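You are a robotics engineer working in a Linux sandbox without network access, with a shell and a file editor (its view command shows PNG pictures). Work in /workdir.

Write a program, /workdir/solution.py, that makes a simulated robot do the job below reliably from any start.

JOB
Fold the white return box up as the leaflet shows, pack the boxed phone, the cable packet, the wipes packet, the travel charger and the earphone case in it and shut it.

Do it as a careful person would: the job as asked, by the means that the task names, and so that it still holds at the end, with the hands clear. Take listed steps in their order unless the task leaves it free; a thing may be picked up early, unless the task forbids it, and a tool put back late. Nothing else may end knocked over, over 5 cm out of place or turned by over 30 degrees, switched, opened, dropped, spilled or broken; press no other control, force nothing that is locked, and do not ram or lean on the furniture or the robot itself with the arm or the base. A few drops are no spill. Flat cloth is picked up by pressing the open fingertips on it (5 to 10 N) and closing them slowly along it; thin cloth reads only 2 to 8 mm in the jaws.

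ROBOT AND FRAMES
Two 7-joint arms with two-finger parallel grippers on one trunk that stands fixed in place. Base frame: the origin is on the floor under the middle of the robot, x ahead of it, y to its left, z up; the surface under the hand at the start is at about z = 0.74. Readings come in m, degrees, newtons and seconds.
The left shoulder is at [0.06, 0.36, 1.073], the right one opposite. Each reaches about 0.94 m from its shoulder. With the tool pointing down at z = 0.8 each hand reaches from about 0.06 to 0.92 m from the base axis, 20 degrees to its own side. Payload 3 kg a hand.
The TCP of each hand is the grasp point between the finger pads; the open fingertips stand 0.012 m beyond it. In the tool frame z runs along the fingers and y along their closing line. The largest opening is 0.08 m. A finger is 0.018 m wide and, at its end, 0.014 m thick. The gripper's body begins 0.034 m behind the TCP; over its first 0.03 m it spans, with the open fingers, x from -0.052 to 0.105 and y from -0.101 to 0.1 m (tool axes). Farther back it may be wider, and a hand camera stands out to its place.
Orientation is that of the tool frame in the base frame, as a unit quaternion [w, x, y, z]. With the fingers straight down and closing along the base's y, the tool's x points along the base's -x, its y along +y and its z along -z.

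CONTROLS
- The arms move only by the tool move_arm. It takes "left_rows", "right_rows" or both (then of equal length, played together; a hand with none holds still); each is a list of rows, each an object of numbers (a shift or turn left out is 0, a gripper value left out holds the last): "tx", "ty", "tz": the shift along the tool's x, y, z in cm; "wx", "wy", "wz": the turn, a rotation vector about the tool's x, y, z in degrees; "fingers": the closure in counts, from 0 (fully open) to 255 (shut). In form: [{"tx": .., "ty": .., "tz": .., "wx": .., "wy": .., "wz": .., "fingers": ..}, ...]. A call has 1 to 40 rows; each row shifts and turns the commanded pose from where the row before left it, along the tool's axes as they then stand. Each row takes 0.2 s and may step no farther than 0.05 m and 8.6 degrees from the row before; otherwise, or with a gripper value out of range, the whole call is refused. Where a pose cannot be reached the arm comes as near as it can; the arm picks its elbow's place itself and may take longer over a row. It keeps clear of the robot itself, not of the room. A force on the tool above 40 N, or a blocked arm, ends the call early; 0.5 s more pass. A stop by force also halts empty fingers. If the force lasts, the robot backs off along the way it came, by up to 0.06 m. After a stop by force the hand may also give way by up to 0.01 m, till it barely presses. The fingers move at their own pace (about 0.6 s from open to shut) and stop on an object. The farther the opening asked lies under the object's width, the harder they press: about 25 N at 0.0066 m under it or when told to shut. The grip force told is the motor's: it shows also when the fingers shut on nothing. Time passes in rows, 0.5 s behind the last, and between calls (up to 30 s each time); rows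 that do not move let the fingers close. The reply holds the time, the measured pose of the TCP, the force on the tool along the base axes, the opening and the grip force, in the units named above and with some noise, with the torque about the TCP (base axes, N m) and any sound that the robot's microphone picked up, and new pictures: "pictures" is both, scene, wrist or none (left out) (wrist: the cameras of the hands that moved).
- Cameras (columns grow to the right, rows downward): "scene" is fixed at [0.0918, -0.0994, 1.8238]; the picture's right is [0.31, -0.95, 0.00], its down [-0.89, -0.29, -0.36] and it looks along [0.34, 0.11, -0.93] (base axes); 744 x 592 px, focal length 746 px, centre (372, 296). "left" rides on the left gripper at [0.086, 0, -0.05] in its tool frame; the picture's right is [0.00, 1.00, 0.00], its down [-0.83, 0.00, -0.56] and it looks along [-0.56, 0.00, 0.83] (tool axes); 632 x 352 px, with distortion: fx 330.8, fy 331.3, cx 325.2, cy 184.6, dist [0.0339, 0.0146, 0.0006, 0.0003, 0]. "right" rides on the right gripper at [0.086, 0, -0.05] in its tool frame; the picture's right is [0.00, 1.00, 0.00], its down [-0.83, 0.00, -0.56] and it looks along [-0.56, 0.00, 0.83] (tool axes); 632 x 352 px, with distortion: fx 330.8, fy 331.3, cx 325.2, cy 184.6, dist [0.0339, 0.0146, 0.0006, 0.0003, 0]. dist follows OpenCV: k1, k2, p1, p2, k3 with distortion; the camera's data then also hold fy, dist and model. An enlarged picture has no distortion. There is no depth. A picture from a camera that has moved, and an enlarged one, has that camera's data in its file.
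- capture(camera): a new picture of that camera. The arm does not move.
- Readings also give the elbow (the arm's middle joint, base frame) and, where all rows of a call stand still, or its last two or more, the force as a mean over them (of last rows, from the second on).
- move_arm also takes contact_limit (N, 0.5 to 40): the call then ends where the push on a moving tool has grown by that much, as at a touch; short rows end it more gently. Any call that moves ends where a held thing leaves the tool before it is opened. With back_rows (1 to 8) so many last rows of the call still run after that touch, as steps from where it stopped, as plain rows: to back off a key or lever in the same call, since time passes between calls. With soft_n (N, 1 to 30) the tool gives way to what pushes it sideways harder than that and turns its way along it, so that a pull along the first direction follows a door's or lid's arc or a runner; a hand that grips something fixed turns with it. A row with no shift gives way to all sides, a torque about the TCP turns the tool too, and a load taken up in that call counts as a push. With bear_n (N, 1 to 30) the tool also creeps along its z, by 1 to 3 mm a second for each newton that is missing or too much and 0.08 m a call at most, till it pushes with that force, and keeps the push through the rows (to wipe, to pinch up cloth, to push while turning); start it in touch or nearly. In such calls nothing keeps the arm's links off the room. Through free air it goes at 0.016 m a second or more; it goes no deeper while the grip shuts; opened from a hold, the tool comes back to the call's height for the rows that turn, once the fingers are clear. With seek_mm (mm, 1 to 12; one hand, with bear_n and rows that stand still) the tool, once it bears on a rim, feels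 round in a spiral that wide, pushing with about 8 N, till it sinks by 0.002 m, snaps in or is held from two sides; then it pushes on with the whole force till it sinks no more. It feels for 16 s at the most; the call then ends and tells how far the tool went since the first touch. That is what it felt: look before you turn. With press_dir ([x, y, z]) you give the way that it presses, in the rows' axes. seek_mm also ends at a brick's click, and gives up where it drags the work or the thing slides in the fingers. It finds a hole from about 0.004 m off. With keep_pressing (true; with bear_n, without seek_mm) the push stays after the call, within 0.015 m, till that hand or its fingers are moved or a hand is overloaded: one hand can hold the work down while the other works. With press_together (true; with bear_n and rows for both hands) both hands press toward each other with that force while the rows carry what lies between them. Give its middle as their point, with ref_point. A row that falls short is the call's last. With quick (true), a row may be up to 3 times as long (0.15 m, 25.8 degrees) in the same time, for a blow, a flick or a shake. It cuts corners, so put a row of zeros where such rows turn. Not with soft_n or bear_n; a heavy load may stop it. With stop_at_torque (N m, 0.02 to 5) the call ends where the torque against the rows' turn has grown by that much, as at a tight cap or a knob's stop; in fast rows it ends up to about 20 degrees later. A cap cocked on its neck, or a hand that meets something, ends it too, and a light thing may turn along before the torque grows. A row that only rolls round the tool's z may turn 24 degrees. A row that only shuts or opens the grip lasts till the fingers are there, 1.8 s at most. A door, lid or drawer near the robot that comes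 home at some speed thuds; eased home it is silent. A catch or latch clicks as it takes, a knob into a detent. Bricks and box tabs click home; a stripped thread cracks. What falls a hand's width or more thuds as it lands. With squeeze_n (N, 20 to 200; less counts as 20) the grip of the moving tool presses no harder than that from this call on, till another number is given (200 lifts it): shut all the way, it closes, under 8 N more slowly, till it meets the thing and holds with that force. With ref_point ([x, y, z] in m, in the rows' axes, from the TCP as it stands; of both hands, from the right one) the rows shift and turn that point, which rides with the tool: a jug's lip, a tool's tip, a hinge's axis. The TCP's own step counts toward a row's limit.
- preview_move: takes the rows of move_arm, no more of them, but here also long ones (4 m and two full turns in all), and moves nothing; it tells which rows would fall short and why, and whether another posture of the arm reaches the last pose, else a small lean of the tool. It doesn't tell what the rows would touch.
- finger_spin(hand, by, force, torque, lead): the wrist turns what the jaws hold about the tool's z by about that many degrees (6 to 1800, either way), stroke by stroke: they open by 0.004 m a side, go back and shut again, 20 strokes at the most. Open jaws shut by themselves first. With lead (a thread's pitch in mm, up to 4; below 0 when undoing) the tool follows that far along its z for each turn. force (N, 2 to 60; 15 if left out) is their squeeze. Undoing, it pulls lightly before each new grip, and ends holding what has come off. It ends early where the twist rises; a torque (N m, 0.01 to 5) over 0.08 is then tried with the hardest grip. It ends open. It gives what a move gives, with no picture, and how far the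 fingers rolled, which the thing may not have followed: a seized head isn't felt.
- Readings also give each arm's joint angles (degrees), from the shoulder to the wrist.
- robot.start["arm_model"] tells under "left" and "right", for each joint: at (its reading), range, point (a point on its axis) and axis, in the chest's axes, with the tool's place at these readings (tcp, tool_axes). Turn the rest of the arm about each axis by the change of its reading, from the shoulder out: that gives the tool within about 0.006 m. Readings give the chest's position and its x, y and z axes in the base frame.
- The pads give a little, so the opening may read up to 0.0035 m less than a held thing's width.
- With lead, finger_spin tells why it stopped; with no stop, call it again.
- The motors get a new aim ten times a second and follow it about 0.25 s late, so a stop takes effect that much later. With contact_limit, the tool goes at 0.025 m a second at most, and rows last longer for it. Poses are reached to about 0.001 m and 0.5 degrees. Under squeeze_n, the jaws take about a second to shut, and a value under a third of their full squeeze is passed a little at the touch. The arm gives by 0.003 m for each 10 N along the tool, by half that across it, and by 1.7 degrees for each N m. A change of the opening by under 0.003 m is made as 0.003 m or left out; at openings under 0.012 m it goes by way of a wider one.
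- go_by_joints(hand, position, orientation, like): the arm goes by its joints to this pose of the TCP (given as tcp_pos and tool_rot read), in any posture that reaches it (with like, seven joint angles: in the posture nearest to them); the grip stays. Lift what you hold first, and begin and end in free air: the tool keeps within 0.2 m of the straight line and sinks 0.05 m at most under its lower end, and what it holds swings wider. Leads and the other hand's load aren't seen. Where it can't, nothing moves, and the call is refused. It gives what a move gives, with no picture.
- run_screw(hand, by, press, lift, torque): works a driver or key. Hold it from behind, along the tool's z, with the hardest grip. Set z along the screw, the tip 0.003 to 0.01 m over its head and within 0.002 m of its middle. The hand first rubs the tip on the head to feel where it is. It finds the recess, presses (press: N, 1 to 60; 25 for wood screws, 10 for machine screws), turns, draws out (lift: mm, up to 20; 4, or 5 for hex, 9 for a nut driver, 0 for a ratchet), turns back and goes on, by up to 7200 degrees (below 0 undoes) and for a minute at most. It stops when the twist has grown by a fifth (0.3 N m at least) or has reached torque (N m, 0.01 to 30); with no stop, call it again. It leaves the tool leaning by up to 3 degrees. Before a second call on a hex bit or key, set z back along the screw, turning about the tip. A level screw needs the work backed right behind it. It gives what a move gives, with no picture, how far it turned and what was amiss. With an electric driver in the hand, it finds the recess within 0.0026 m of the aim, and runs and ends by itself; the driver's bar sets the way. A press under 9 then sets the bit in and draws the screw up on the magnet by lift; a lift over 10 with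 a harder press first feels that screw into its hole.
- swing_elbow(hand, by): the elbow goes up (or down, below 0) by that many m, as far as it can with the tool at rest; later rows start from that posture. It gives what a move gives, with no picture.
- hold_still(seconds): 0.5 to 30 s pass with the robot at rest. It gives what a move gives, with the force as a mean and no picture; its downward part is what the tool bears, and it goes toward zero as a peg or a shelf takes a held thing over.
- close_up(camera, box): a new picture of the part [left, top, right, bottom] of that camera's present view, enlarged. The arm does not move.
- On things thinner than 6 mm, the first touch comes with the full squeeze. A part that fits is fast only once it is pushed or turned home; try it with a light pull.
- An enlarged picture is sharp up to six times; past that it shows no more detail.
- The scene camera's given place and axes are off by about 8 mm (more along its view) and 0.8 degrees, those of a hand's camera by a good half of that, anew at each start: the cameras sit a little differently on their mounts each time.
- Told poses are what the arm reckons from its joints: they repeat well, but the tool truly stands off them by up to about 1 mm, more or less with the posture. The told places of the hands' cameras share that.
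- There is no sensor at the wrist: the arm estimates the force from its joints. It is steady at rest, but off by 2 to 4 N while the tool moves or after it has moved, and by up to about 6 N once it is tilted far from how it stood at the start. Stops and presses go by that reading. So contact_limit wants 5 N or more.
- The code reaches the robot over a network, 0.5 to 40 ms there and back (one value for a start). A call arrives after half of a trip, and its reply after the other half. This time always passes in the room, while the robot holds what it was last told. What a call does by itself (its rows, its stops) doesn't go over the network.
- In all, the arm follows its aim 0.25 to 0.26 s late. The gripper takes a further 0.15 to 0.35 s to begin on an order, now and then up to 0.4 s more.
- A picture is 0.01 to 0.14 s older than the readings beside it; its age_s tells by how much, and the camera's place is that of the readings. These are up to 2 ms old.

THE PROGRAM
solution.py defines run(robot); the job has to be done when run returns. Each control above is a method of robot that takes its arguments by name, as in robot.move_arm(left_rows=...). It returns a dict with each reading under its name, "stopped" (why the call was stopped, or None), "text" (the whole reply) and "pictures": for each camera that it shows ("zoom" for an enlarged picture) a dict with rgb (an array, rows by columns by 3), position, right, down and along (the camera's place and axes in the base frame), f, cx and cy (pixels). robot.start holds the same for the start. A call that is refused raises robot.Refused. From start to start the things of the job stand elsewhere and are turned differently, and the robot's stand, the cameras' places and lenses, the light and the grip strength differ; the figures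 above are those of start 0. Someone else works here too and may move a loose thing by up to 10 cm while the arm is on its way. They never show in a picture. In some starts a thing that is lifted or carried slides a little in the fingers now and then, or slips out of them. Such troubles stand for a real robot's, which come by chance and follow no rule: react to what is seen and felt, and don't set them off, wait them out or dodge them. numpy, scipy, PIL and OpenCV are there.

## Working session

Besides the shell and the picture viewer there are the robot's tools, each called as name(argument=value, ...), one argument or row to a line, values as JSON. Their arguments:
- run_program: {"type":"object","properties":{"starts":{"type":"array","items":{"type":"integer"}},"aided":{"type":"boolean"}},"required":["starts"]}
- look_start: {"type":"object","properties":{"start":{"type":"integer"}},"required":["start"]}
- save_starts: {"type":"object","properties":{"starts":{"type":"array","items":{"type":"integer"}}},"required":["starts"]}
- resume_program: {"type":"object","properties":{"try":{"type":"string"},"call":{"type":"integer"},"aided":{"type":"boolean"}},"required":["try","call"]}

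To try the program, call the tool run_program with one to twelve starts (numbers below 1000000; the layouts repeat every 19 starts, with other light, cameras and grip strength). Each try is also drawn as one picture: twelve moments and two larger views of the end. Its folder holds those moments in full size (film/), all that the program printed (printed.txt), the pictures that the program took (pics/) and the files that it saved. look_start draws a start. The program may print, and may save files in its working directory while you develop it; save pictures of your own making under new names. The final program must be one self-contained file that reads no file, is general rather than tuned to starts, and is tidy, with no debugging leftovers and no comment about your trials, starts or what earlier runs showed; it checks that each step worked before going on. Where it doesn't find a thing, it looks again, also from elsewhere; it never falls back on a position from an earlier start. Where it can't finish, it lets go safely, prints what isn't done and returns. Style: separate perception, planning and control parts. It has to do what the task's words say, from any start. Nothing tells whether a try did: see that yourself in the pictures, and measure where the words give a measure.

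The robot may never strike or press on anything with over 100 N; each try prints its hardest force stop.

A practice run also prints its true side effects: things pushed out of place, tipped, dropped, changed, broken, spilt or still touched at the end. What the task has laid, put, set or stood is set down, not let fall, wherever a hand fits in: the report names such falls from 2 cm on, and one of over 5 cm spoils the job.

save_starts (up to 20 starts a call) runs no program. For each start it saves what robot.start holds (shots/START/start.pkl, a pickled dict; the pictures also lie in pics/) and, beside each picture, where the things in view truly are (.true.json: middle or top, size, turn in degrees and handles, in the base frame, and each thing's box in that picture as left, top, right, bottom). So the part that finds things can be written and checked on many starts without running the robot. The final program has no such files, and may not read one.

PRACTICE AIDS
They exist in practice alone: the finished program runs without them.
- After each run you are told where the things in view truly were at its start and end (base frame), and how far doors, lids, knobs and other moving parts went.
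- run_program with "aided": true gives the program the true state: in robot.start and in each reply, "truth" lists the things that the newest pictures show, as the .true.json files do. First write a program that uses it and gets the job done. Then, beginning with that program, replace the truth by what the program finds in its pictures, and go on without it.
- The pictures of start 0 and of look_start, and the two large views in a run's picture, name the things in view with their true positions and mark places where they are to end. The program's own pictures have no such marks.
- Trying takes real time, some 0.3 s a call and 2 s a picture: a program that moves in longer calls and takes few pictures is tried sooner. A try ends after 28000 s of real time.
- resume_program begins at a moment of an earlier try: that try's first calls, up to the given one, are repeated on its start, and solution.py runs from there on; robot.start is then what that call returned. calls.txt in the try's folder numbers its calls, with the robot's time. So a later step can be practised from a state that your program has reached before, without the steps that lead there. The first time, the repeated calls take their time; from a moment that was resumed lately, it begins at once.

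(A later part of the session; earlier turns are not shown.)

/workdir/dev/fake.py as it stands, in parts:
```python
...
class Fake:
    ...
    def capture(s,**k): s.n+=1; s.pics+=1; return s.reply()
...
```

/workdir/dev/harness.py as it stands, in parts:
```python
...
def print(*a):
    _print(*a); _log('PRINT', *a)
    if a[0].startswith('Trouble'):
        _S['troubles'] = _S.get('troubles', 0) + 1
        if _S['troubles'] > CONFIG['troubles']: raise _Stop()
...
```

```bash
cd /workdir; cat dev/src/4_plan.py
```

```text
# ======================================================================================
# Planning: ways for the arms
# ======================================================================================

EASY, TIGHT = -0.0015, -0.012  # the margin that counts as room enough, and the least that the arms may move with
OUTLOOKS = [(0.45, 0.33, 1.15, 0), (0.36, 0.25, 1.2, 10), (0.33, 0.3, 1.1, 0), (0.42, 0.2, 1.25, 0)]


def outlook(hand, number=0):
    """A pose high over the hand's own side of the table, to look from and to wait in."""
    x, y, z, lean = OUTLOOKS[number]
    return Pose(vec(x, SIDE[hand] * y, z), tool(-X, X, lean), OPEN)


def heading(hand, axes):
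    """Tool axes as a turn about the vertical, within the range that the hand's wrist covers, and the rest."""
    across = np.cross(axes[:, 2], -UP)
    lean = np.degrees(np.arccos(min(1, -axes[2, 2])))
    upright = from_rotvec(across / max(np.linalg.norm(across), 1e-9) * lean) @ axes
    middle = 180 - 80 * SIDE[hand]
    angle = middle + wrap(np.degrees(np.arctan2(upright[1, 0], upright[0, 0])) - middle)
    return angle, turn(UP, -angle) @ axes


def interpolate(hand, start, poses, step=0.04):
    """The way through these poses in steps that each make one row."""
    rows = []
    for pose in poses:
        end = Pose(*(old if new is None else new for old, new in zip(start[:2], pose)), pose.opening)
        (first, rest), (last, new_rest) = heading(hand, start.axes), heading(hand, end.axes)
        tilt = to_rotvec(rest.T @ new_rest)
        count = max(np.linalg.norm(end.position - start.position) / step,
                    np.hypot(np.linalg.norm(tilt), last - first) / 8)
        for share in np.linspace(0, 1, max(1, int(np.ceil(count - 1e-6))) + 1)[1:]:
            rows.append(Pose(start.position + (end.position - start.position) * share,
                             turn(UP, first + (last - first) * share) @ rest @ from_rotvec(tilt * share), end.opening))
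        start = end
    return rows


def clear_height(place, obstacles, radius=0.15, under=0.055):
    """How high the TCP must be at a place for the hand, and all that hangs `under` it within `radius`, to be clear."""
    distance = np.linalg.norm(obstacles[:, :2] - place[:2], axis=1)
    return max(obstacles[distance < radius, 2].max(initial=TABLE_Z + 0.005) + under,
               obstacles[distance < 0.125, 2].max(initial=TABLE_Z) - 0.02)


def from_above(poses, obstacles):
    """These poses with the way down to the first and the way up from the last."""
    first, last = (pose.at_height(max(clear_height(pose.position, obstacles), pose.position[2]))
                   for pose in (poses[0], Pose(poses[-1].position)))
    return [first, *poses, last]


def joint_steps(postures, step):
    """The way through these postures, with no joint turning farther than `step` at a time."""
    return [Posture(a.hand, joints) for a, b in zip(postures, postures[1:])
            for joints in np.linspace(a.joints, b.joints, 2 + int(np.abs(b.joints - a.joints).max() / step))[1:]]


class Planner:
    """Finds postures and ways that keep the arms off the table, the wall, the leaflet, each other and given points.

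    Each comes with its margin: the room to spare, which is below 0 where there is less than is wanted.
    """

    def __init__(self, room, points=np.zeros((0, 3))):
        self.room, self.points = room, points

    def clearance(self, posture, other):
        balls = posture.balls()
        gaps = np.linalg.norm(balls[:, None] - other.balls(), axis=2) - BALL_RADII[:, None] - BALL_RADII
        return min((gaps - np.where(np.outer(BALL_LINKS == 6, BALL_LINKS == 6), 0.01, 0.024)).min(),
                   (balls[:, 1] - BALL_RADII).min() - self.room.right - 0.008,
                   (balls[:, 2] - BALL_RADII).min() - TABLE_Z - 0.005,
                   (self.room.leaflet_gap(balls) - BALL_RADII).min(),
                   (np.linalg.norm(self.points[:, None] - balls, axis=2) - BALL_RADII).min(initial=1) - 0.012)

    def follow(self, posture, rows, other, enough):
        """The least margin on the way through these rows, down to `enough`; a joint's degree counts as 1.5 mm."""
        least = np.inf
        for row in rows:
            posture = posture.toward(row)
            if not posture:
                return -np.inf
            least = min(least, self.clearance(posture, other), (posture.play() - 8) * 1.5 * MM,
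                        (posture.ease() - 0.06) * 0.1)
            if least < enough:
                break
        return least

    def posture_for(self, hand, poses, other=None, twist=0, shunned=()):
        """The posture in which to begin these poses, as near `twist` as leaves room for them all, and its margin."""
        def cost(posture):
            tried = sum(bad.hand == hand and np.abs(bad.joints - posture.joints).max() < 30 for bad in shunned)
            return (abs(posture.twist - twist) * 0.03 + tried * 5) * MM

        other = other or Posture.solve(OTHER[hand], outlook(OTHER[hand]))
        rows, best, score = poses[:1], (None, 2 * TIGHT), 2 * TIGHT
        for row in interpolate(hand, poses[0], poses, 0.02):
            if np.abs(row.position - rows[-1].position).max() > 0.008 or np.abs(row.axes - rows[-1].axes).max() > 0.05:
                rows.append(row)
        for posture in sorted(Posture.all_for(hand, poses[0]), key=cost):
            if score + cost(posture) >= 0:
                break
            margin = min(0, self.follow(posture, rows, other, score + cost(posture)))
            if margin - cost(posture) > score:
                best, score = (posture, margin), margin - cost(posture)
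        return best

    def room_for(self, hand, poses, other=None):
        return self.posture_for(hand, poses, other)[1]

    def trip(self, start, end, other, obstacles):
        """Postures for the empty hand to pass on the way from one to another, and the margin on that way."""
        def margin(posture):
            pose, balls = posture.pose(), posture.balls()
            near = obstacles[np.linalg.norm(obstacles - pose.position, axis=1) < 0.3]
            gaps = ([pose.gap(near), (np.linalg.norm(near[::5, None] - balls, axis=2) - BALL_RADII).min()]
                    if len(near) else [])
            tips = pose.tip_corners()
            return min(self.clearance(posture, other), self.room.leaflet_gap(tips).min() - 0.01,
                       tips[:, 2].min() - TABLE_Z - 0.03, pose.position[0] - 0.25, min(gaps, default=1) - 0.02)

        def detours():
            yield []
            own = Y * SIDE[start.hand]
            for shift in (UP * 0.06, vec(-0.05, 0, 0.06), own * 0.08 + UP * 0.06, vec(-0.05, 0, 0.15),
                          own * 0.2, own * 0.32):
                first, last = (posture.toward(posture.pose().shifted(shift)) for posture in (start, end))
                yield from ([first], [last], [first, last])
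            hub = Pose(vec(min(0.52, self.room.leaflet.x - 0.2), SIDE[start.hand] * 0.26, TABLE_Z + 0.25),
                       end.pose().axes)
            for posture in sorted(Posture.all_for(start.hand, hub), key=lambda posture: abs(posture.twist))[:12:2]:
                yield from ([posture], [start.toward(start.pose().shifted(UP * 0.06)), posture])

        wanted, best = min(0, margin(start) - 2 * MM, margin(end) - 2 * MM), (None, -np.inf)
        for detour in detours():
            if all(posture and posture.play() > 2 for posture in detour):
                way = [start, *detour, end]
                least = min(map(margin, joint_steps(way, 5))) - wanted
                best = max(best, (way, least), key=lambda choice: choice[1])
                if least >= 0:
                    break
        return best


# ======================================================================================
# Planning: the folds, in the box frame
# ======================================================================================

BACK_HINGE = vec(0, 81.5, 1.5) * MM
WALL, LID = 53 * MM, 153.5 * MM


def way(angle):
    """The unit vector that rises from +y by this angle."""
    return vec(0, *cos_sin(angle))


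def touching(point, axes, edge=(0, 0), opening=None):
    """The pose that puts a spot of the fingertips, given by its tool x and y, on a point."""
    return Pose(point - axes @ vec(*edge, TIP), axes, opening)


def pressing(point, axes):
    """The pose that puts the lowest line of the open fingertips on a point."""
    corners = Pose(np.zeros(3), axes, OPEN).tip_corners()
    return Pose(point - corners[corners[:, 2] < corners[:, 2].min() + 1e-4].mean(0), axes, OPEN)


class Edge(namedtuple('Edge', 'hinge out width camera')):
    """A panel as a hand meets it: a point of its hinge, its way out and width, and where the camera faces."""

    def pad(self, reach, height, lean=2.5, opening=OPEN):
        """The pose with the end of the outer finger's pad that far from the hinge and that high."""
        axes = tool(self.camera, self.out, lean)
        side = np.sign(axes[:, 1] @ self.out)
        return touching(self.hinge + self.out * reach + UP * height, axes, (0, side * opening / 2), opening)

    def lift(self, slack, squeeze, table, top):
        """The arc that raises the panel by friction, pressing `squeeze` into its edge at first, and the way back."""
        def arc(angle, press, low, lean=2.5):
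            c, s = cos_sin(angle)
            return self.pad(slack + (self.width - press) * c, table + (self.width - press) * s - low, lean)

        angles = list(np.degrees(vec(0, 0, 1, 2, 3.5, 5, 7, 9, 11, 13, 15.5, 18) * MM / self.width))
        angles += list(np.linspace(angles[-1], top, 6)[1:])
        up = [arc(a, squeeze * (1 - ramp(a, 20, 55)), (2.5 + 4 * ramp(a, 0, 45)) * MM, 2.5 + 12 * ramp(a, 15, 60))
              for a in angles]
        back = [arc(a, -gap * MM, 6 * MM) for a, gap in ((top - 12, 0), (top / 2, 3), (top / 3, 7))]
        return up + [STILL] * 5 + back

    def behind(self, angle):
        """Reach and height of a fingertip that pushes the panel to this angle from outside."""
        c, s = cos_sin(angle)
        if angle <= 90:
            return self.width * c + 1.5 * MM, max(self.width * s - 9.5 * MM, 3 * MM)
        arm = self.width - 11 * MM
        return arm * c + 1.5 * MM * s, 1.5 * MM + arm * s - 1.5 * MM * c

    def bend(self, angle):
        """The pose that pushes the panel to this angle with a pad, or with the fingers' side if they face that way."""
        reach, height = self.behind(angle)
        if self.camera @ self.out < 0.5:
            return self.pad(reach, height, 0)
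        return touching(self.hinge + self.out * reach + UP * height, tool(self.camera), (-HALF_FINGER, 0), 0.04)


class Hold(namedtuple('Hold', 'y z camera lean force twist watch')):
    """Where and how hard the open fingertips press the box down, and at which y the other hand watches.

    The hand leans toward its camera's side.
    """

    def pose(self, rise=0.0):
        """The pose at the spot; `rise` swings the spot up about the back hinge."""
        point = BACK_HINGE + turn(X, rise) @ (vec(0, self.y, self.z) - BACK_HINGE)
        return pressing(point, tool(self.camera, self.camera, self.lean))


ON_FLOOR = Hold(0, BOARD, Y, 25, 26, 55, -0.13)
ON_REAR_FLOOR = Hold(0.04, BOARD, Y, 25, 24, 55, -0.13)
ON_LID = Hold(0.165, BOARD, Y, 15, 25, 40, -0.13)
ON_LID_HINGE = Hold(0.139, BOARD, -Y, 25, 26, 55, 0.29)
ON_LID_ROOT = Hold(0.159, BOARD, -Y, 25, 26, 55, 0.29)
ON_WALL = Hold(-0.078, 0.057, -Y, 0, 28, 45, 0.16)
ON_WALL_LEANING = Hold(-0.08, 0.056, -Y, 35, 25, 30, 0.18)


def side_edge(k, y):
    return Edge(vec(k * 0.1015, y, 0), k * X, WALL, -Y)


def wing_edge(k, y):
    return Edge(vec(k * 0.097, y, 0), k * X, 0.0455, Y)


def flap_edge(camera):
    return Edge(vec(0, 0.288, 0), Y, 0.045, camera)


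def inner_edge(camera):
    return Edge(vec(0, -0.138, 0), -Y, 0.055, camera)


def ear_paths(k, end, start, distance, top=153):
    """Fold an ear in with the inner finger while the outer one backs the side wall: way in, last pose, way out.

    At a small `distance` from the robot, where the arm is cramped, the hand leans over the box at first.
    """
    opening, height, wall = 0.054, 0.02, 0.1025
    lean = 24 if distance < 0.345 else 12 if distance < 0.45 else 0

    def contact(angle, arm):
        c, s = cos_sin(angle)
        return wall - arm * s + 1.5 * MM * c, 0.078 + arm * c + 1.5 * MM * s + HALF_FINGER

    def push(angle):
        """The finger slides toward the hinge, which lifts the ear's foot over the board and its crease."""
        back = FINGER_THICKNESS * (angle < 90)
        x, y = contact(angle, 0.038 - 0.011 * ramp(angle, 50, 105) + back)
        axes = tool(end * Y, k * X, 11 * (1 - ramp(angle, 60, 100)))
        axes = turn(end * X, lean * (1 - ramp(angle, 0, 40))) @ axes
        point = vec(k * (x + back), end * y, height)
        width = opening - 0.034 * (1 - ramp(angle, 0, 50))
        return touching(point, axes, (0, -np.sign(axes[0, 1] * k) * width / 2), width)

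    x, y = contact(top, 0.044)
    last = Pose(vec(k * (x + wall + MM) / 2, end * y, height + TIP), tool(end * Y), opening)
    first = push(start).shifted(k * X * 0.008)
    way_in = [first.at_height(0.085), first] + [push(angle) for angle in np.linspace(start + 10, 115, 11)] + [last]
    way_out = [push(angle) for angle in np.linspace(115, 70, 4)] + [Pose(push(70).position + UP * 0.06, last.axes)]
    return way_in, last.opened(wall + MM - x), way_out


def front_paths(near):
    """Stand the lifted inner wall up and close in on it; then carry the front wall upright by it, and back a little."""
    edge = inner_edge(near)

    def stand(angle, opening=OPEN):
        c, s = cos_sin(angle)
        return edge.pad(edge.width * c + 1.5 * MM, max(edge.width * s - 0.017, 2 * MM), opening=opening)

    def carry(angle):
        c, s = cos_sin(angle)
        return Pose(vec(0, -0.0815 - 0.0575 * c, 0.055 * s + 0.036 + TIP), tool(near))

    way_in = [edge.pad(edge.width + 6 * MM, 2 * MM)] + [stand(angle) for angle in np.linspace(10, 85, 8)]
    way_in += [STILL] * 2 + [stand(85, opening) for opening in np.linspace(0.07, 0.02, 6)] + [carry(0).opened(0.012)]
    return way_in, [carry(angle) for angle in np.linspace(0, 88, 12)], [carry(75), carry(60)]


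def roll_path(near):
    """Push the front wall upright and roll the inner wall over the ears, until both stand between the fingers."""
    def finger(y, z, opening):
        return touching(vec(0, y - opening / 2, z), tool(near), opening=opening)

    def raised(angle, back=0.0):
        c, s = cos_sin(angle)
        return finger(-0.097 - 0.1115 * c - 1.5 * MM * s - back, max(0.1115 * s - 0.0145, 0.014), 0)

    def rolled(angle, wall, top, opening):
        _, y, z = (vec(0, -0.0815, 0.0015) + WALL * way(180 - wall) + 6.5 * MM * way(180 - wall - top)
                   + 1.5 * MM * way(180 - angle))
        c, s = cos_sin(angle)
        if angle <= 90:
            arm = 0.036 + 0.007 * angle / 90
            return finger(y + arm * s - FINGER_THICKNESS, z + arm * c, opening)
        arm = 0.0295 + 0.0115 * ramp(angle, 90, 140)
        return finger(y + arm * s, z + arm * c, opening)

    stations = [(15, 72, 10, 20), (30, 80, 10, 44), (45, 85, 10, 44), (60, 87, 10, 44), (70, 88, 15, 44),
                (80, 88, 15, 44), (90, 88, 15, 44), (100, 88, 20, 44), (110, 88, 25, 44), (120, 88, 30, 44),
                (130, 88, 40, 40), (140, 88, 50, 34), (150, 88, 60, 28), (165, 89, 70, 20)]
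    path = [raised(35, 6 * MM).at_height(0.142), raised(35, 6 * MM)]
    path += [raised(angle) for angle in np.linspace(35, 75, 5)]
    for i, (angle, wall, top, opening) in enumerate(stations):
        path += [rolled(angle, wall, top, opening * MM)] + [STILL] * (2 if i in (3, 6, 9, 11, 13) else 0)
    return path + [finger(-0.0783, 0.016, 0)]


def reroll_path(near):
    """Bring the front wall back between the fingers, after it has sprung open with the inner wall rolled over."""
    edge, path = Edge(vec(0, -0.0815, 0), -Y, WALL, near), roll_path(near)
    first = edge.bend(35).shifted(-Y * 8 * MM)
    push = [edge.bend(angle) for angle in np.linspace(35, 88, 8)]
    reach_over = [edge.pad(3.5 * MM, z * MM, lean, opening * MM) for z, lean, opening in (
        (44, 16, 80), (45, 24, 68), (45, 24, 56), (45, 24, 46), (45, 24, 44), (45, 24, 44), (42, 12, 44), (40, 0, 42))]
    return [first.at_height(0.142), first] + push + reach_over + path[-8:]


def push_path(near, distance):
    """Push the tray away from the robot by its near side wall."""
    return [touching(near * (0.104 - by) + vec(0, 0.02, 0.018), tool(near), (-HALF_FINGER, 0), 0.06)
            for by in (-0.012, distance, distance - 0.012)]


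def lid_point(back, lid, along):
    """The point of the lid's outer face that lies this far from its hinge, at these folds."""
    return BACK_HINGE + WALL * way(back) + along * way(back + lid) + 1.5 * MM * way(back + lid - 90)


def stand_path(box, top):
    """Get the fingers' side under the lid's far end and swing it up about the back hinge, to this angle."""
    root = lid_point(box.fold('back'), box.fold('lid'), LID)
    slope = box.fold('back') + box.fold('lid') + box.fold('flap')
    upright = slope > 60  # an upright flap would catch behind the hand's body, unless the hand leans away from it
    end = (root if upright else root + 0.0445 * way(slope)) - BACK_HINGE
    radius, first = np.linalg.norm(end), np.degrees(np.arctan2(end[2], end[1]))

    def arc(angle, inward=0.0):
        lean = 12 + (22 if upright else 6) * (1 - ramp(angle, 30, 70))
        point = BACK_HINGE + (radius - inward) * way(angle)
        below = 0.013 + 0.009 * ramp(angle, 45, 75) if upright else 0.022 + 0.012 * ramp(angle, 12, 35)
        return touching(point - min(below, point[2] - 0.009) * way(90 - lean), tool(Y, Y, lean),
                        (-HALF_FINGER, 0), 0.06)

    start = arc(first).shifted(Y * 0.018)
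    rise = [arc(angle, 4 * MM * (1 - ramp(angle, 20, 50))) for angle in np.linspace(first + 3, top, 20)]
    return [start.at_height(start.position[2] + 0.08), start, arc(first), arc(first, 4 * MM)] + rise


def crease_path(folds):
    """Push the lid with the fingers' side through these pairs of back and lid folds."""
    return [touching(lid_point(back, lid, 0.132), tool(Y, Y, 12), (-HALF_FINGER, 0)) for back, lid in folds]


def on_lid(near, back, lid, along, lean, inner=False):
    """The open hand astride the back wall, its leading fingertip on the lid by its outer or inner edge."""
    axes = tool(near, Y, lean)
    half = OPEN / 2 + (0 if inner else FINGER_THICKNESS)
    return touching(lid_point(back, lid, along), axes, (0, -np.sign(axes[1, 1]) * half), OPEN)


def caliper(near, lid):
    """One fingertip holds the lid at this fold while the other finger backs the back wall."""
    c, s = cos_sin(lid)
    return on_lid(near, 90, lid, (OPEN * cos_sin(97 - lid)[0] - 2 * MM + 1.5 * MM * c) / s, 97 - lid, inner=True)


def on_flap(lid, flap):
    """The front hand's fingertips against the flap's outer face."""
    root = BACK_HINGE + WALL * UP + LID * way(90 + lid)
    point = root + (0.032 - 0.005 * ramp(lid, 60, 75)) * way(90 + lid + flap) + 1.5 * MM * way(lid + flap)
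    return touching(point, tool(-Y, -Y, 35), (-HALF_FINGER, 0), 0.06)


# ======================================================================================
# Planning: the work place, and where the things are taken and put
# ======================================================================================

BLANK = np.array([(99, -196), (155, -138), (155, 138), (143, 264), (81, 333),
                  (-81, 333), (-143, 264), (-155, 138), (-155, -138), (-99, -196)]) @ np.eye(2, 3) * MM

# Where a thing goes. The jaws close over its length (0) or width (1), along the box's x or y,
# and off its middle by a share of its other side.
Slot = namedtuple('Slot', 'x y span closing offset')
SLOTS = {'wipes packet': Slot(-20 * MM, -37 * MM, 1, X, 0),
         'earphone case': Slot(-68.5 * MM, -15.5 * MM, 0, Y, 0),
         'travel charger': Slot(71 * MM, 21 * MM, 0, Y, 0),
         'cable packet': Slot(48.5 * MM, -25.5 * MM, 1, Y, -0.125),
         'boxed phone': Slot(-22 * MM, 43 * MM, 1, Y, 0)}
GRIP_HEIGHT = 8.5 * MM  # of the fingertips over a thing's foot
ATTITUDES = (0, 0), (15, 0), (30, 0), (30, 20), (30, -20), (35, 35), (35, -35)


def slot_frame(name, frame):
    """A packed thing's frame, for the box at `frame`; it may as well lie turned by 180 degrees."""
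    slot = SLOTS[name]
    yaw = 90 * ((slot.closing @ Y > 0.5) == (slot.span == 0))
    return Frame(*frame.to_base(vec(slot.x, slot.y, 0))[:2], frame.yaw + yaw)


def work_frame(room, now, reach=0.255):
    """Where to fold: square between the hands, with room for them to work within `reach` before the leaflet.

    The near panels' edges either lie well on the table or stand well over its edge.
    """
    yaw = 180 * round(now.yaw / 180)
    y = -0.035 * np.sign(cos_sin(yaw)[0])
    hand = vec(0, y, TABLE_Z + 0.045) + np.outer(np.linspace(-0.15, 0.15, 9), Y)
    xs = [x for x in np.arange(room.near + 0.168, 0.61, 0.003)
          if room.leaflet_gap(hand + X * (x + reach)).min() > 0.002]
    return Frame(min(xs, key=lambda x: abs(x - max(0.53, room.near + 0.185)), default=room.near + 0.134), y, yaw)


def wings_frame(room, now):
    """Where to fold the lid's wings: farther out, if the near one would be at the table's edge or the robot."""
    frame = work_frame(room, now)
    return frame._replace(x=max(frame.x, min(work_frame(room, now, 0.212).x, max(0.47, room.near + 0.17))))


def frames_between(start, end, count):
    last = end.x, end.y, start.yaw + wrap(end.yaw - start.yaw)
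    return [Frame(*values) for values in np.linspace(start, last, count)]


def cage(k, cameras, gap):
    """Shut fingers in two opposite inner corners of the flat blank, for the front hand and the lid hand."""
    poses = []
    for corner, out, camera in zip(((k * 0.099, -0.138), (-k * 0.098, 0.281)), ((k, -1), (-k, 1)), cameras):
        axes = tool(camera)
        half = np.abs(axes @ vec(HALF_FINGER, FINGER_THICKNESS, 0))[:2]
        poses.append(touching(vec(*(corner + (half + gap) * out), MM), axes, opening=0))
    return poses


def cage_way(pose, frames):
    """A hand's way into its corner from where it can look, along with the blank, and out."""
    return ([pose.shifted(UP * 0.09).opened(OPEN).to_base(frames[0])] + [pose.to_base(frame) for frame in frames]
            + [pose.shifted(UP * 0.05).to_base(frames[-1])])


class Grip(namedtuple('Grip', 'hand pose width widest tilt', defaults=[np.eye(3)])):
    """How a hand holds a thing: its pose in the thing's frame, and the least and greatest width between the jaws.

    To take a thing that does not lie level, the hand may share its `tilt`.
    """

    def at(self, frame, height=0.0):
        return self.pose.to_base(frame).shifted(UP * height)


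def grips(name, frame, hand, spans, offset=0.0, attitudes=((0, 0),), spare=0.024):
    """Grips on a thing that lies at `frame`, for pairs of a lean and a skew, with `spare` room between the jaws.

    The hand leans to or from the shoulder, or from the wall. Jaws that stand askew turn the thing as they close.
    """
    size = THINGS[name].size
    home = unit(frame.from_base(SHOULDER * vec(1, -SIDE[hand], 1)) * vec(1, 1, 0))
    for (lean, skew), span, k in itertools.product(attitudes, spans, (1, -1)):
        c, s = cos_sin(abs(skew))
        across, widest = turn(UP, skew) @ (Y, X)[span], (size[span] + 2 * HALF_FINGER * s) / c
        homeward = across * np.sign(across @ home)
        for toward in [homeward] if skew or not lean else [home, homeward, -home, Y @ frame.axes]:
            pose = Pose(across * offset * size[1 - span], tool(k * across, toward, lean), min(OPEN, widest + spare))
            pose = pose.shifted(UP * ((3 * MM if lean else GRIP_HEIGHT) - pose.tip_corners()[:, 2].min()))
            if widest < OPEN - 0.015 and pose.opened(size[span] - 0.027).tip_corners()[:, 2].max() < size[2] - 4 * MM:
                yield Grip(hand, pose, size[span], widest)


def carry_path(way_points, grip, thing, obstacles):
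    """Poses along a way that hold the thing as low as it and the hand safely clear the obstacles."""
    radius = np.linalg.norm(thing.size[:2]) / 2 + np.linalg.norm(grip.pose.position[:2]) + 0.015
    rows = interpolate(grip.hand, way_points[0], way_points, 0.025)
    heights = [clear_height(row.position, obstacles, radius, grip.pose.position[2] + 0.012) for row in rows]
    heights = [max(h - 0.025 * max(0, abs(i - j) - 1) for j, h in enumerate(heights)) for i in range(len(rows))]
    return [row.at_height(height).opened(None) for row, height in zip(rows, heights)]


def carry_ways(room, box, grip, thing, start, end, obstacles):
    """Ways to carry a thing, straight or past a side of the box: the low and short ones first."""
    middle = interpolate(grip.hand, start, [end], 0.02)
    middle = middle[len(middle) // 2]
    corners = [box.frame.to_base(vec(k * 0.19, y, 0)) for k in (1, -1) for y in (0.08, 0.2)]
    routes = [[start, end]] + [[start, middle._replace(position=c), end] for c in corners if room.inset(c) > 0.04]
    paths = [carry_path(route, grip, thing, obstacles) for route in routes]
    return sorted(paths, key=lambda path: sum(pose.position[2] - TABLE_Z for pose in path[:-1])
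                  + 10 * max(pose.position[2] for pose in path))


def parking_places(room, name, frame, zones):
    """Free places for a thing, clear of these polygons and unlike each other; the near and handy ones come first."""
    def cost(place):
        return (np.hypot(place.x - frame.x, place.y - frame.y) + abs(place.yaw - frame.yaw) / 1500
                + 2 * max(0, place.x - 0.66) + 2 * max(0, 0.42 - place.x) + 2 * max(0, room.right + 0.2 - place.y))

    yaws = [frame.yaw] + [frame.yaw + wrap(yaw - frame.yaw, 180) for yaw in (0, 90)]
    grid = itertools.product(np.arange(room.near, 0.8, 0.015), np.arange(room.right + 0.13, room.left, 0.015), yaws)
    given = []
    for place in sorted((Frame(*values) for values in grid), key=cost):
        corners = THINGS[name].footprint(place)
        if (room.inset(corners).min() > 0.015 and room.leaflet_gap(corners).min() > 0.06
                and all(polygon_gap(corners, zone) > 0.042 for zone in zones)
                and all(np.hypot(p.x - place.x, p.y - place.y) > 0.05 or p.yaw != place.yaw for p in given)):
            given.append(place)
            yield place
```

```bash
cd /workdir; sed -n '/^48[0-9] /,/^535 /p' runs/075_start204/calls.txt | awk '{printf "%s %s %s; ", $1,$2,$4}'; echo; head -5 runs/075_start204/calls.txt; cat dev/src/8_job.py; cat dev/src/5_arms.py
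```

```text
480 751.3 go_by_joints; 481 752.0 move_arm; 482 752.1 capture; 483 753.2 move_arm; 484 754.7 move_arm; 485 756.3 move_arm; 486 757.3 hold_still; 487 761.0 move_arm; 488 761.1 capture; 489 761.1 capture; 490 763.2 move_arm; 491 766.3 move_arm; 492 767.6 move_arm; 493 769.4 move_arm; 494 769.4 capture; 495 770.6 move_arm; 496 772.2 go_by_joints; 497 773.8 go_by_joints; 498 775.4 go_by_joints; 499 777.1 go_by_joints; 500 777.1 capture; 501 777.1 capture; 502 780.1 go_by_joints; 503 781.8 go_by_joints; 504 781.8 capture; 505 783.5 move_arm; 506 785.5 move_arm; 507 786.3 move_arm; 508 787.2 move_arm; 509 788.1 move_arm; 510 788.2 capture; 511 790.1 move_arm; 512 792.0 go_by_joints; 513 793.9 go_by_joints; 514 795.7 go_by_joints; 515 802.7 move_arm; 516 806.2 hold_still; 517 808.7 move_arm; 518 809.8 move_arm; 519 811.7 move_arm; 520 812.7 move_arm; 521 814.3 go_by_joints; 522 816.0 go_by_joints; 523 817.6 go_by_joints; 524 817.6 capture; 525 820.0 go_by_joints; 526 821.3 go_by_joints; 527 823.4 move_arm; 528 826.2 move_arm; 529 827.6 move_arm; 530 828.6 move_arm; 531 829.6 move_arm; 532 830.3 move_arm; 533 832.0 move_arm; 534 833.2 go_by_joints; 535 834.7 go_by_joints; 
1 1.7 s move_arm
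2 3.6 s move_arm
3 3.6 s capture
4 3.6 s capture
5 5.0 s move_arm


# ======================================================================================
# Control: moving the things and the blank, and the job as a whole
# ======================================================================================

Transfer = namedtuple('Transfer', 'grip target floor')
HOVER = 0.085


class Job(Folder):

    # ---- finding everything ----

    def learn_room(self, views):
        for view in views:
            view.correct(self.eyes.mounts[view.camera])
        self.overview, self.room = views, find_room(views)
        self.planner, self.eyes.table_edge = Planner(self.room), self.room.near

    def survey(self):
        self.arms.move({hand: [self.arms.aims[hand].at_height(1.2).opened(OPEN)] for hand in HANDS})
        views = []
        for number in (1, 0, 2, 3):
            self.arms.move({hand: [outlook(hand, number)] for hand in HANDS})
            views += [self.eyes.view(hand) for hand in HANDS]
            if number != 1:
                self.eyes.learn_colours(views)
                self.box = self.eyes.find_blank(views[-4:])
                if self.box:
                    return self.learn_room(views)
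        raise Failed('the flat box is not in sight')

    def calibrate(self):
        """Look at the flat blank from several sides, to learn how the cameras sit on the hands."""
        views = []
        for hand, y, own in ((self.front_hand, -0.1, -Y), (self.lid_hand, 0.2, Y)):
            for shift, z, camera in ((0.1 * self.near, 0.16, self.near), (0.05 * own, 0.12, own), (0 * own, 0.2, own),
                                     (0.08 * self.near, 0.2, -self.near)):
                pose = Pose(vec(0, y, z) + shift, tool(camera), OPEN).to_base(self.box.frame)
                if self.planner.room_for(hand, [pose], self.arms.posture(OTHER[hand])) >= EASY:
                    self.travel(hand, [pose])
                    views.append(self.eyes.view(hand))
            self.retire(hand)
            views.append(self.eyes.view(hand))
        box = self.eyes.calibrate(views, self.box)
        if not box:
            self.survey()
            raise Failed('the pictures of the flat box do not agree')
        self.box = box
        self.learn_room(self.overview + views)

    def search(self, names):
        """Look for these things all over the table and in the box."""
        found = {name: [] for name in names}
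        for number in range(len(OUTLOOKS)):
            for hand in HANDS:
                self.retire(hand, number)
            for view in [self.eyes.view(hand) for hand in HANDS]:
                for name in names:
                    seen = sight_thing(view, name, self.room.bears, fallen=name in self.fallen)
                    found[name] += [seen] if seen and seen.whole > 0.55 else []
            if all(any(s.whole > 0.9 for s in sightings) for sightings in found.values()):
                break
        for name, sightings in found.items():
            if not sightings:
                raise Failed('the %s is not in sight' % name)
            self.note(name, min(sightings, key=lambda s: s.misfit + 0.01 * (1 - s.whole)))

    # ---- moving a thing ----

    def has_room(self, hand, poses, least=EASY):
        return self.planner.room_for(hand, poses) >= least

    def grasp(self, name, grip):
        """The pose that takes a thing where it lies."""
        frame, level = self.things[name], self.level(name)
        pose, middle = grip.at(frame, level), frame.origin + UP * (level + THINGS[name].size[2] / 2)
        return Pose(middle + grip.tilt @ (pose.position - middle), grip.tilt @ pose.axes, pose.opening)

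    def carry_way(self, name, transfer, least):
        """The poses that carry a thing to above its target with the `least` margin for the arm, or None."""
        grip, obstacles = transfer.grip, self.obstacles(name) + UP * 0.02 * (name in self.fallen)
        start, end = self.grasp(name, grip), grip.at(transfer.target, transfer.floor)
        if self.has_room(grip.hand, [start], least) and self.has_room(grip.hand, [end], least):
            for path in carry_ways(self.room, self.box, grip, THINGS[name], start, end, obstacles):
                if self.has_room(grip.hand, [start.shifted(UP * HOVER), start, *path, end], least):
                    return path
        return None

    def free_grips(self, name, spans, offset=0.0, attitudes=ATTITUDES[:1]):
        """The grips that leave the fingers room round the thing, those of the nearer hand first."""
        frame, obstacles, spares, tilts = self.things[name], self.obstacles(name), [0.024], [np.eye(3)]
        if name in self.fallen:
            spares += [0.014, 0.007]
            if 8 < np.linalg.norm(self.fallen[name][1]) < 40:
                tilts.insert(0, from_rotvec(self.fallen[name][1]))
        hands = sorted(HANDS, key=lambda hand: -SIDE[hand] * frame.y)[:1 if abs(frame.y) > 0.3 else 2]
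        for hand, spare, tilt in itertools.product(hands, spares, tilts):
            for grip in grips(name, frame, hand, spans, offset, attitudes, spare):
                pose = self.grasp(name, grip._replace(tilt=tilt))
                if min(pose.shifted(UP * z).gap(obstacles) for z in (0, 0.03, 0.06)) > 0.5 * MM:
                    yield grip._replace(tilt=tilt)

    def into_box(self, name):
        """Transfers that put a thing in its slot."""
        slot = SLOTS[name]
        x, y, yaw = slot_frame(name, self.box.frame)
        return [Transfer(grip, Frame(x, y, yaw + 180 * (k < 0)), BOARD)
                for k in (1, -1) for grip in self.free_grips(name, [slot.span], k * slot.offset)]

    def onto_table(self, name, zones):
        """Transfers that put a thing on a free place outside these zones."""
        def handy(place):
            hand = 'left' if place.y > 0 else 'right'
            return any(self.has_room(hand, [grip.at(place)]) for grip in grips(name, place, hand, [SLOTS[name].span]))

        frame = self.things[name]
        zones = zones + [THINGS[other].footprint(place) for other, place in self.things.items() if other != name]
        places = list(itertools.islice(filter(handy, parking_places(self.room, name, frame, zones)), 8))
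        offsets = (0, 0.15, -0.15, 0.28, -0.28) if name in self.fallen else (0,)
        choices = (grip for offset in offsets for grip in self.free_grips(name, (1, 0), offset, ATTITUDES)
                   if self.has_room(grip.hand, [self.grasp(name, grip)], TIGHT / 2))
        choices = itertools.islice(choices, 40)
        return [Transfer(grip, place, 0.0) for grip in choices for place in places]

    def move_thing(self, name, transfers):
        """Go for a thing and, unless it has been moved, make the first workable transfer; tell whether there is one."""
        def crosses(transfer):
            return min(SIDE[transfer.grip.hand] * place.y for place in (self.things[name], transfer.target)) < -0.13

        options = ((transfer, self.carry_way(name, transfer, least)) for crossing in (False, True)
                   for least in (EASY, TIGHT / 2) for transfer in transfers if crosses(transfer) == crossing)
        transfer, path = next((option for option in options if option[1]), (None, None))
        if not transfer:
            return False
        grip, source = transfer.grip, self.things[name]
        start = self.grasp(name, grip)
        self.retire(OTHER[grip.hand])
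        self.travel(grip.hand, [start.shifted(UP * HOVER), start, *path, grip.at(transfer.target, transfer.floor)])
        self.arms.move({grip.hand: [start.shifted(UP * HOVER)]})
        self.sight(grip.hand, name)
        if (np.linalg.norm(self.things[name].origin - source.origin) < 0.015
                and abs(wrap(self.things[name].yaw - source.yaw)) < 10):
            self.take(name, grip)
            self.put(name, transfer, path)
        return True

    def sight(self, hand, name):
        """Find a thing anew from where the hand is, or else from afar."""
        frame, level, view = self.things[name], self.level(name), self.eyes.view(hand)
        view.hide_box(self.box, frame.origin + UP * (level + 0.05))
        seen, there = self.sight_nearby(view, name), lies_at(view, name, frame, level)
        if seen and (not there or seen.misfit < 1.3 * MM and np.linalg.norm(seen.frame.origin - frame.origin) < 0.02
                     and (seen.whole > 0.85 or level <= BOARD)):
            self.note(name, seen)
        elif not there:
            self.search([name])

    def take(self, name, grip):
        hand, pose = grip.hand, self.grasp(name, grip)
        self.arms.move({hand: [pose.shifted(UP * 0.045), pose.shifted(UP * 0.022)]})
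        self.arms.move({hand: [pose]}, contact_limit=8)
        self.arms.move({hand: [STILL.opened(0)]}, squeeze_n=35)
        self.arms.wait(0.5)
        if not self.holds(grip):
            raise Failed('the fingers did not close on the %s' % name)

    def holds(self, grip):
        return grip.width - 6 * MM < self.arms.pose(grip.hand).opening < grip.widest + 3 * MM

    def put(self, name, transfer, path):
        """Carry the held thing along a path and set it down; if that fails, set it back where it was."""
        grip, hand = transfer.grip, transfer.grip.hand
        start, source, target = self.arms.aims[hand], self.things[name], transfer.target
        try:
            self.arms.move({hand: [start.at_height(path[0].position[2]), *path[1:]]})
            if transfer.floor:
                self.look(OTHER[hand], hand)
                x, y, yaw = slot_frame(name, self.box.frame)
                target = Frame(x, y, target.yaw + wrap(yaw - target.yaw, 180))
            self.set_down(name, grip, target)
        except Failed:
            if self.holds(grip):
                way_back = carry_path([self.arms.aims[hand], start], grip, THINGS[name], self.obstacles(name))
                self.arms.move({hand: way_back})
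                self.set_down(name, grip, source)
            else:
                self.find_fallen(hand, name)
            raise
        self.arms.move({hand: [self.arms.aims[hand].shifted(UP * HOVER), STILL.opened(OPEN)]})
        self.sight(hand, name)

    def set_down(self, name, grip, place):
        hand, end = grip.hand, grip.at(place, self.floor_under(place)).opened(None)
        self.arms.move({hand: [end.at_height(self.arms.aims[hand].position[2])]})
        self.arms.attempt({hand: [end.shifted(-UP * MM)]}, contact_limit=8)
        if not self.holds(grip) or self.arms.pose(hand).position[2] > end.position[2] + 0.03:
            raise Failed('the %s did not come down' % name)
        self.arms.move({hand: [STILL.opened(grip.widest + 6 * MM), STILL]})
        self.things[name] = place
        self.fallen.pop(name, None)

    def find_fallen(self, hand, name):
        """Look from above for a thing that has just slipped from the hand."""
        pose = self.arms.pose(hand)
        self.things[name] = Frame(*pose.position[:2], self.things[name].yaw)
        self.fallen[name] = self.floor_under(self.things[name]), np.zeros(3)
        self.arms.move({hand: [pose.at_height(max(pose.position[2], TABLE_Z + 0.14)).opened(OPEN), STILL, STILL]})
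        self.sight(hand, name)

    def park(self, name, zones):
        """Put a thing aside, outside these zones; or first its neighbour, if that leaves the fingers no room."""
        def gap(other):
            return polygon_gap(THINGS[name].footprint(self.things[name]), THINGS[other].footprint(self.things[other]))

        neighbours = [other for other in self.things
                      if other != name and other not in self.packed and gap(other) < 0.04]
        if not any(self.move_thing(one, self.onto_table(one, zones)) for one in [name, *sorted(neighbours, key=gap)]):
            raise Failed('there is no way to move the %s' % name)

    def pack(self, name):
        def action():
            self.planner = Planner(self.room, self.box.points(family('lid'))[::4])
            if not self.move_thing(name, self.into_box(name)):
                self.park(name, [self.box.frame.to_base(BLANK)])

        def inside():
            x, y, _ = self.box.frame.from_base(THINGS[name].footprint(self.things[name])).T
            return np.abs(x).max() < 0.0935 and y.min() > -0.0685 and y.max() < 0.078 and self.level(name) < 0.028

        self.release()
        try:
            self.insist('packing the %s' % name, action, lambda: inside() and name not in self.fallen, 8)
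        except Failed:
            if not inside():
                raise
            print('The %s stays where it has fallen, in the box.' % name)
        self.packed.append(name)
        self.planner = Planner(self.room)

    # ---- moving the blank ----

    def make_room(self):
        """Put aside the things that lie where the blank has to go or the fingers have to work."""
        def in_the_way():
            frames = frames_between(self.box.frame, work_frame(self.room, self.box.frame), 6)
            zones = [frame.to_base(BLANK) for frame in (*frames, wings_frame(self.room, self.box.frame))]
            for name, frame in self.things.items():
                gaps = [polygon_gap(THINGS[name].footprint(frame), zone) for zone in zones]
                if min(gaps[-2:]) < 0.035 or min(gaps) < 0.012:
                    return name, zones
            return None

        self.insist('making room', lambda: self.park(*in_the_way()), lambda: not in_the_way(), 12)

    def cage_choice(self, frames):
        """The corners and the ways for the cameras that leave the arms most room all along these frames."""
        hands, best = (self.front_hand, self.lid_hand), (TIGHT, None)
        pushing = 1 if frames[0].from_base(frames[-1].to_base(0.281 * Y))[0] > 0 else -1
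        for k, *cameras in itertools.product((pushing, -pushing), (-Y, self.near), (Y, self.near)):
            margin = min(self.planner.room_for(hand, cage_way(pose, frames))
                         for hand, pose in zip(hands, cage(k, cameras, 6 * MM)))
            best = max(best, (margin, (k, cameras)), key=lambda choice: choice[0])
            if margin >= -3 * MM:
                break
        if not best[1]:
            raise Failed('the hands have no room to move the box')
        return best[1]

    def shift_blank(self):
        """Slide the flat blank to the work place between two fingers that stand in opposite corners."""
        self.make_room()
        hands, target = (self.front_hand, self.lid_hand), work_frame(self.room, self.box.frame)
        frames = frames_between(self.box.frame, target, 4)
        k, cameras = self.cage_choice(frames)
        for hand in hands:
            self.retire(hand)
        for hand, pose in zip(hands, cage(k, cameras, 6 * MM)):
            self.travel(hand, cage_way(pose, frames))
        self.box = locate_box([self.eyes.view(hand) for hand in hands], self.box) or self.box
        if np.linalg.norm(self.box.frame.origin - frames[0].origin) > 0.015:
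            raise Failed('the box has been moved')

        def slide(gap, height, frames, step):
            self.arms.move({hand: [pose.shifted(UP * height).to_base(frame) for frame in frames]
                            for hand, pose in zip(hands, cage(k, cameras, gap))}, step)

        for gap, height, step in ((6, 50, 15), (6, 5, 15), (6, 0, 1.5), (0, 0, 2)):
            slide(gap * MM, height * MM, [self.box.frame], step * MM)
        reach = np.abs(target.to_base(BLANK) - self.box.frame.to_base(BLANK)).max()
        slide(0, 0, frames_between(self.box.frame, target, 3 + int(reach / 0.008)), 0.01)
        self.box = self.box.moved(target)
        slide(4 * MM, 0, [target], 0.01)
        slide(4 * MM, 0.05, [target], 0.04)
        self.inspect()

    def place_blank(self):
        def done():
            target = work_frame(self.room, self.box.frame)
            return np.abs(target.to_base(BLANK) - self.box.frame.to_base(BLANK)).max() < 0.015

        self.insist('moving the flat box', self.shift_blank, done)
        self.make_room()

    # ---- the job ----

    def steps(self):
        return [('find the box', self.survey),
                ('set up the cameras', lambda: self.insist('setting up the cameras', self.calibrate)),
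                ('find the things', lambda: self.search(THINGS)),
                ('lay the flat box between the hands', self.place_blank),
                ('fold the sides up', self.fold_sides),
                ('fold the front ears in', lambda: self.fold_ears(-1, ON_LID)),
                ('raise the front wall', self.raise_front_wall),
                ('roll the front wall over and lock it', self.lock_front_wall),
                ('fold the back ears in', lambda: self.fold_ears(1, ON_WALL)),
                ('raise the back wall and the lid', self.raise_lid),
                ("fold the lid's wings and flap", self.fold_lid_rims),
                *(('pack the ' + name, partial(self.pack, name)) for name in THINGS),
                ('shut the box', self.shut)]

    def withdraw(self):
        if self.planner:
            self.let_go()
            for hand in HANDS:
                self.retire(hand)


def run(robot):
    job = Job(robot)
    steps = job.steps()
    try:
        while steps:
            steps[0][1]()
            steps.pop(0)
        print('The box is folded, packed and shut.')
    except Exception as failure:
        print('Stopped: %s. Not done: %s.' % (failure, '; '.join(name for name, _ in steps)))
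    try:
        job.withdraw()
    except Failed as failure:
        print('The hands could not be taken away: %s.' % failure)


# ======================================================================================
# Control: the arms
# ======================================================================================

def row_between(start, end):
    shift, twist = (end.position - start.position) @ start.axes * 100, to_rotvec(start.axes.T @ end.axes)
    row = dict(zip(('tx', 'ty', 'tz', 'wx', 'wy', 'wz'), map(float, (*shift, *twist))))
    if end.opening is not None:
        row['fingers'] = int(round(255 * (1 - np.clip(end.opening / OPEN, 0, 1))))
    return row


class Arms:
    """Moves the hands through poses in the base frame and keeps the latest readings."""

    def __init__(self, robot):
        self.robot, self.readings, self.clicks = robot, robot.start, 0
        self.aims = {hand: self.pose(hand) for hand in HANDS}
        self.shunned = []  # the postures that the arms have failed to get to

    def call(self, control, **arguments):
        try:
            reply = getattr(self.robot, control)(**arguments)
        except self.robot.Refused as refusal:
            raise Failed('%s was refused: %s' % (control, refusal))
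        self.readings = {**self.readings, **reply}
        self.clicks += reply['text'].count('click')
        return reply

    def pose(self, hand):
        axes = Rotation.from_quat(np.roll(self.readings[hand + '_tool_rot'], -1)).as_matrix()
        return Pose(vec(*self.readings[hand + '_tcp_pos']), axes, self.readings[hand + '_gripper_width'])

    def posture(self, hand):
        return Posture(hand, self.readings[hand + '_joint angles'])

    def force(self, hand):
        return vec(*self.readings[hand + '_ft_force'])

    def picture(self, hand):
        return self.call('capture', camera=hand)['pictures'][hand]

    def wait(self, seconds):
        self.call('hold_still', seconds=seconds)

    def attempt(self, ways, step=0.04, **options):
        """Move the hands together through their poses; return why they stopped early, or None."""
        poses = {hand: interpolate(hand, self.aims[hand], ways[hand], step) for hand in ways}
        count = max(map(len, poses.values()))
        for first in range(0, count, 40):
            for hand in ways:
                part = (poses[hand] + poses[hand][-1:] * count)[first:min(count, first + 40)]
                options[hand + '_rows'] = [row_between(*pair) for pair in zip([self.aims[hand]] + part, part)]
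                self.aims[hand] = part[-1].opened(None)
            reply = self.call('move_arm', **options)
            reason = reply['stopped'] or ('out of reach' if 'out of reach' in reply['text'] else None)
            if reason:
                self.aims = {hand: self.pose(hand).opened(None) for hand in HANDS}
                return reason
        return None

    def move(self, ways, step=0.04, **options):
        reason = self.attempt(ways, step, **options)
        if reason:
            raise Failed('the %s hand stopped: %s' % (' or '.join(ways), reason))

    def swing(self, way, pose):
        """Take an arm by its joints through postures, the last of which puts the hand at `pose`."""
        hand, postures = way[0].hand, joint_steps(way, 50)
        if pose.opening is not None and abs(pose.opening - self.pose(hand).opening) > 2 * MM:
            self.move({hand: [STILL.opened(pose.opening)]})
        self.shunned.append(way[-1])
        for posture in postures:
            aim = pose if posture is postures[-1] else posture.pose()
            quaternion = np.roll(Rotation.from_matrix(aim.axes).as_quat(), 1)
            reply = self.call('go_by_joints', hand=hand, position=aim.position.tolist(),
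                              orientation=quaternion.tolist(), like=posture.joints.tolist())
            self.aims[hand] = (self.pose(hand) if reply['stopped'] else aim).opened(None)
            if reply['stopped']:
                raise Failed('the %s arm stopped: %s' % (hand, reply['stopped']))
        self.shunned.pop()
```

```bash
cd /workdir; for d in runs/07[123]_start* runs/065_start*; do echo -n "$(basename $d): "; grep -h "\*wing" $d/log.txt | grep -o "\*wing[+-] [0-9]*/[0-9?]*" | awk '{split($2,a,"/"); if (a[1]>60) printf "%s %s  ", $1, $2}'; echo; done
```

```text
071_start19: *wing+ 87/88  *wing- 87/88  
071_start27: *wing+ 88/88  *wing- 88/88  
071_start38: *wing+ 88/89  *wing- 85/86  
071_start39: *wing+ 87/88  *wing- 87/88  
071_start43: *wing- 88/88  *wing+ 85/86  
071_start48: *wing+ 87/88  *wing- 87/88  
071_start49: *wing+ 88/88  *wing- 86/86  
071_start51: *wing+ 88/89  *wing- 86/86  
071_start53: *wing+ 89/89  *wing- 87/87  
071_start54: *wing+ 88/88  *wing- 88/88  
071_start55: *wing+ 89/90  *wing- 87/87  
071_start56: *wing+ 87/88  *wing- 86/87  
072_start49: 
073_start38: *wing+ 89/89  *wing- 85/86  
065_start0: 
065_start1: *wing+ 88/88  *wing- 87/87  
065_start10: *wing+ 88/88  *wing- 86/87  
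065_start11: *wing+ 88/88  *wing- 87/88  
065_start12: *wing+ 87/88  *wing- 87/87  
065_start13: *wing+ 88/88  *wing- 86/87  
065_start14: 
065_start15: *wing+ 88/88  *wing- 86/86  
065_start16: *wing+ 88/88  *wing- 86/86  
065_start18: *wing+ 87/88  *wing- 85/86  
065_start4: 
065_start8: *wing+ 88/88  *wing- 86/87  
```

```bash
cd /workdir; cat > dev/probe.py <<'EOF'
def run(robot):
    seen = {}
    for cam in ('scene', 'left', 'right'):
        r = robot.capture(camera=cam)
        for t in r.get('truth') or []:
            seen[t['name']] = t
    for n, t in seen.items():
        if 'return box' in n:
            print(n.replace('white return box', 'box'), [round(v, 4) for v in t.get('centre', [])], t.get('now'), t.get('yaw'))
    print(r['text'][:900])
EOF
cp dev/probe.py solution.py
```

```text
(no output)
```

resume_program(
  try="075_start204",
  call=524,
  aided=true,
)

```text
start 204: the program ran to its end; ended at 818 s after 3 calls; force stops 0; side effects: rb box roll is still touched; picture: runs/076_start204/film.png
truly, at the start (base frame, m): white return box middle [0.55, -0.051, 0.741], turned 170.0 degrees; boxed phone middle [0.409, 0.349, 0.748], turned 2.0 degrees; white return box inside top [0.549, -0.053, 0.743], turned 170.0 degrees; cable packet middle [0.583, 0.285, 0.75], turned -122.0 degrees; wipes packet middle [0.39, -0.412, 0.749], turned -21.0 degrees; travel charger middle [0.553, -0.462, 0.751], turned -19.0 degrees; earphone case middle [0.377, -0.539, 0.751], turned 52.0 degrees; white return box lid flap middle [0.496, -0.356, 0.741], turned to 0.0 degrees (shut 90.0, open 0.0); white return box lid middle [0.513, -0.259, 0.741], turned to 0.0 degrees (shut 90.0, open 0.0); white return box right lid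 wing middle [0.397, -0.242, 0.741], turned to 0.0 degrees (shut 90.0, open 0.0); white return box left lid wing middle [0.628, -0.283, 0.741], turned to 0.0 degrees (shut 90.0, open 0.0); white return box back wall middle [0.531, -0.158, 0.741], turned to -0.0 degrees (shut 90.0, open 0.0); white return box right back ear middle [0.405, -0.135, 0.741], turned to 0.0 degrees (shut 90.0, open 0.0); white return box inner wall middle [0.579, 0.114, 0.741], turned to -0.0 degrees (shut 90.0, open 0.0); white return box wall top middle [0.574, 0.085, 0.741], turned to -0.0 degrees (shut 90.0, open 0.0); white return box front wall middle [0.569, 0.055, 0.741], turned to -0.0 degrees (shut 90.0, open 0.0)
truly, at the end (base frame, m): white return box middle [0.495, 0.034, 0.741], turned 180.0 degrees; boxed phone middle [0.516, -0.01, 0.751], turned -1.0 degrees; white return box inside top [0.495, 0.033, 0.743], turned 180.0 degrees; cable packet middle [0.446, 0.059, 0.753], turned 0.0 degrees; wipes packet middle [0.517, 0.069, 0.752], turned -91.0 degrees; travel charger middle [0.424, 0.013, 0.754], turned -91.0 degrees; earphone case middle [0.561, 0.047, 0.754], turned -91.0 degrees; white return box wall top middle [0.495, 0.113, 0.795], turned to 87.0 degrees (shut 90.0, open 0.0); white return box inner wall middle [0.495, 0.109, 0.769], turned to 92.3 degrees (shut 90.0, open 0.0); white return box front wall middle [0.495, 0.116, 0.768], turned to 89.5 degrees (shut 90.0, open 0.0); white return box lid flap middle [0.493, -0.175, 0.913], turned to 60.5 degrees (shut 90.0, open 0.0); white return box left side middle [0.596, 0.034, 0.768], turned to 90.0 degrees (shut 90.0, open 0.0); white return box right side middle [0.393, 0.035, 0.768], turned to 89.1 degrees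 (shut 90.0, open 0.0); white return box right lid wing middle [0.396, -0.123, 0.847], turned to 87.4 degrees (shut 90.0, open 0.0); white return box lid middle [0.493, -0.138, 0.832], turned to 17.9 degrees (shut 90.0, open 0.0); white return box right back ear middle [0.421, -0.043, 0.768], turned to 91.2 degrees (shut 90.0, open 0.0)
truly, parts that move: white return box lid flap turns from 90 (shut) to 0 (open) degrees: 0 at the start, 0 to 104.4 on the way, 60.5 at the end; white return box lid turns from 90 (shut) to 0 (open) degrees: 0 at the start, -0.1 to 39.7 on the way, 17.9 at the end; white return box right lid wing turns from 90 (shut) to 0 (open) degrees: 0 at the start, 0 to 148.8 on the way, 87.4 at the end; white return box left lid wing turns from 90 (shut) to 0 (open) degrees: 0 at the start, 0 to 149.1 on the way, 82.2 at the end; white return box back wall turns from 90 (shut) to 0 (open) degrees: -0 at the start, -1.7 to 28.2 on the way, 28.1 at the end; white return box right back ear turns from 90 (shut) to 0 (open) degrees: 0 at the start, -46.7 to 154.8 on the way, 91.2 at the end; white return box inner wall turns from 90 (shut) to 0 (open) degrees: -0 at the start, -0 to 121.2 on the way, 92.3 at the end; white return box wall top turns from 90 (shut) to 0 (open) degrees: -0 at the start, -0 to 87.2 on the way, 87 at the end
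box [0.495, 0.034, 0.741] None 180.0
box inside [] None 180.0
box wall top [0.495, 0.113, 0.795] 87.0 None
box inner wall [0.495, 0.109, 0.769] 92.3 None
box front wall [0.495, 0.116, 0.768] 89.5 None
box left front ear [0.567, 0.112, 0.768] 89.6 None
box lid flap [0.493, -0.175, 0.913] 60.5 None
box left side [0.596, 0.034, 0.768] 90.0 None
box right side [0.393, 0.035, 0.768] 89.1 None
box right lid wing [0.396, -0.123, 0.847] 87.4 None
box lid [0.493, -0.138, 0.832] 17.9 None
box right back ear [0.421, -0.043, 0.768] 91.2 None
taken
```

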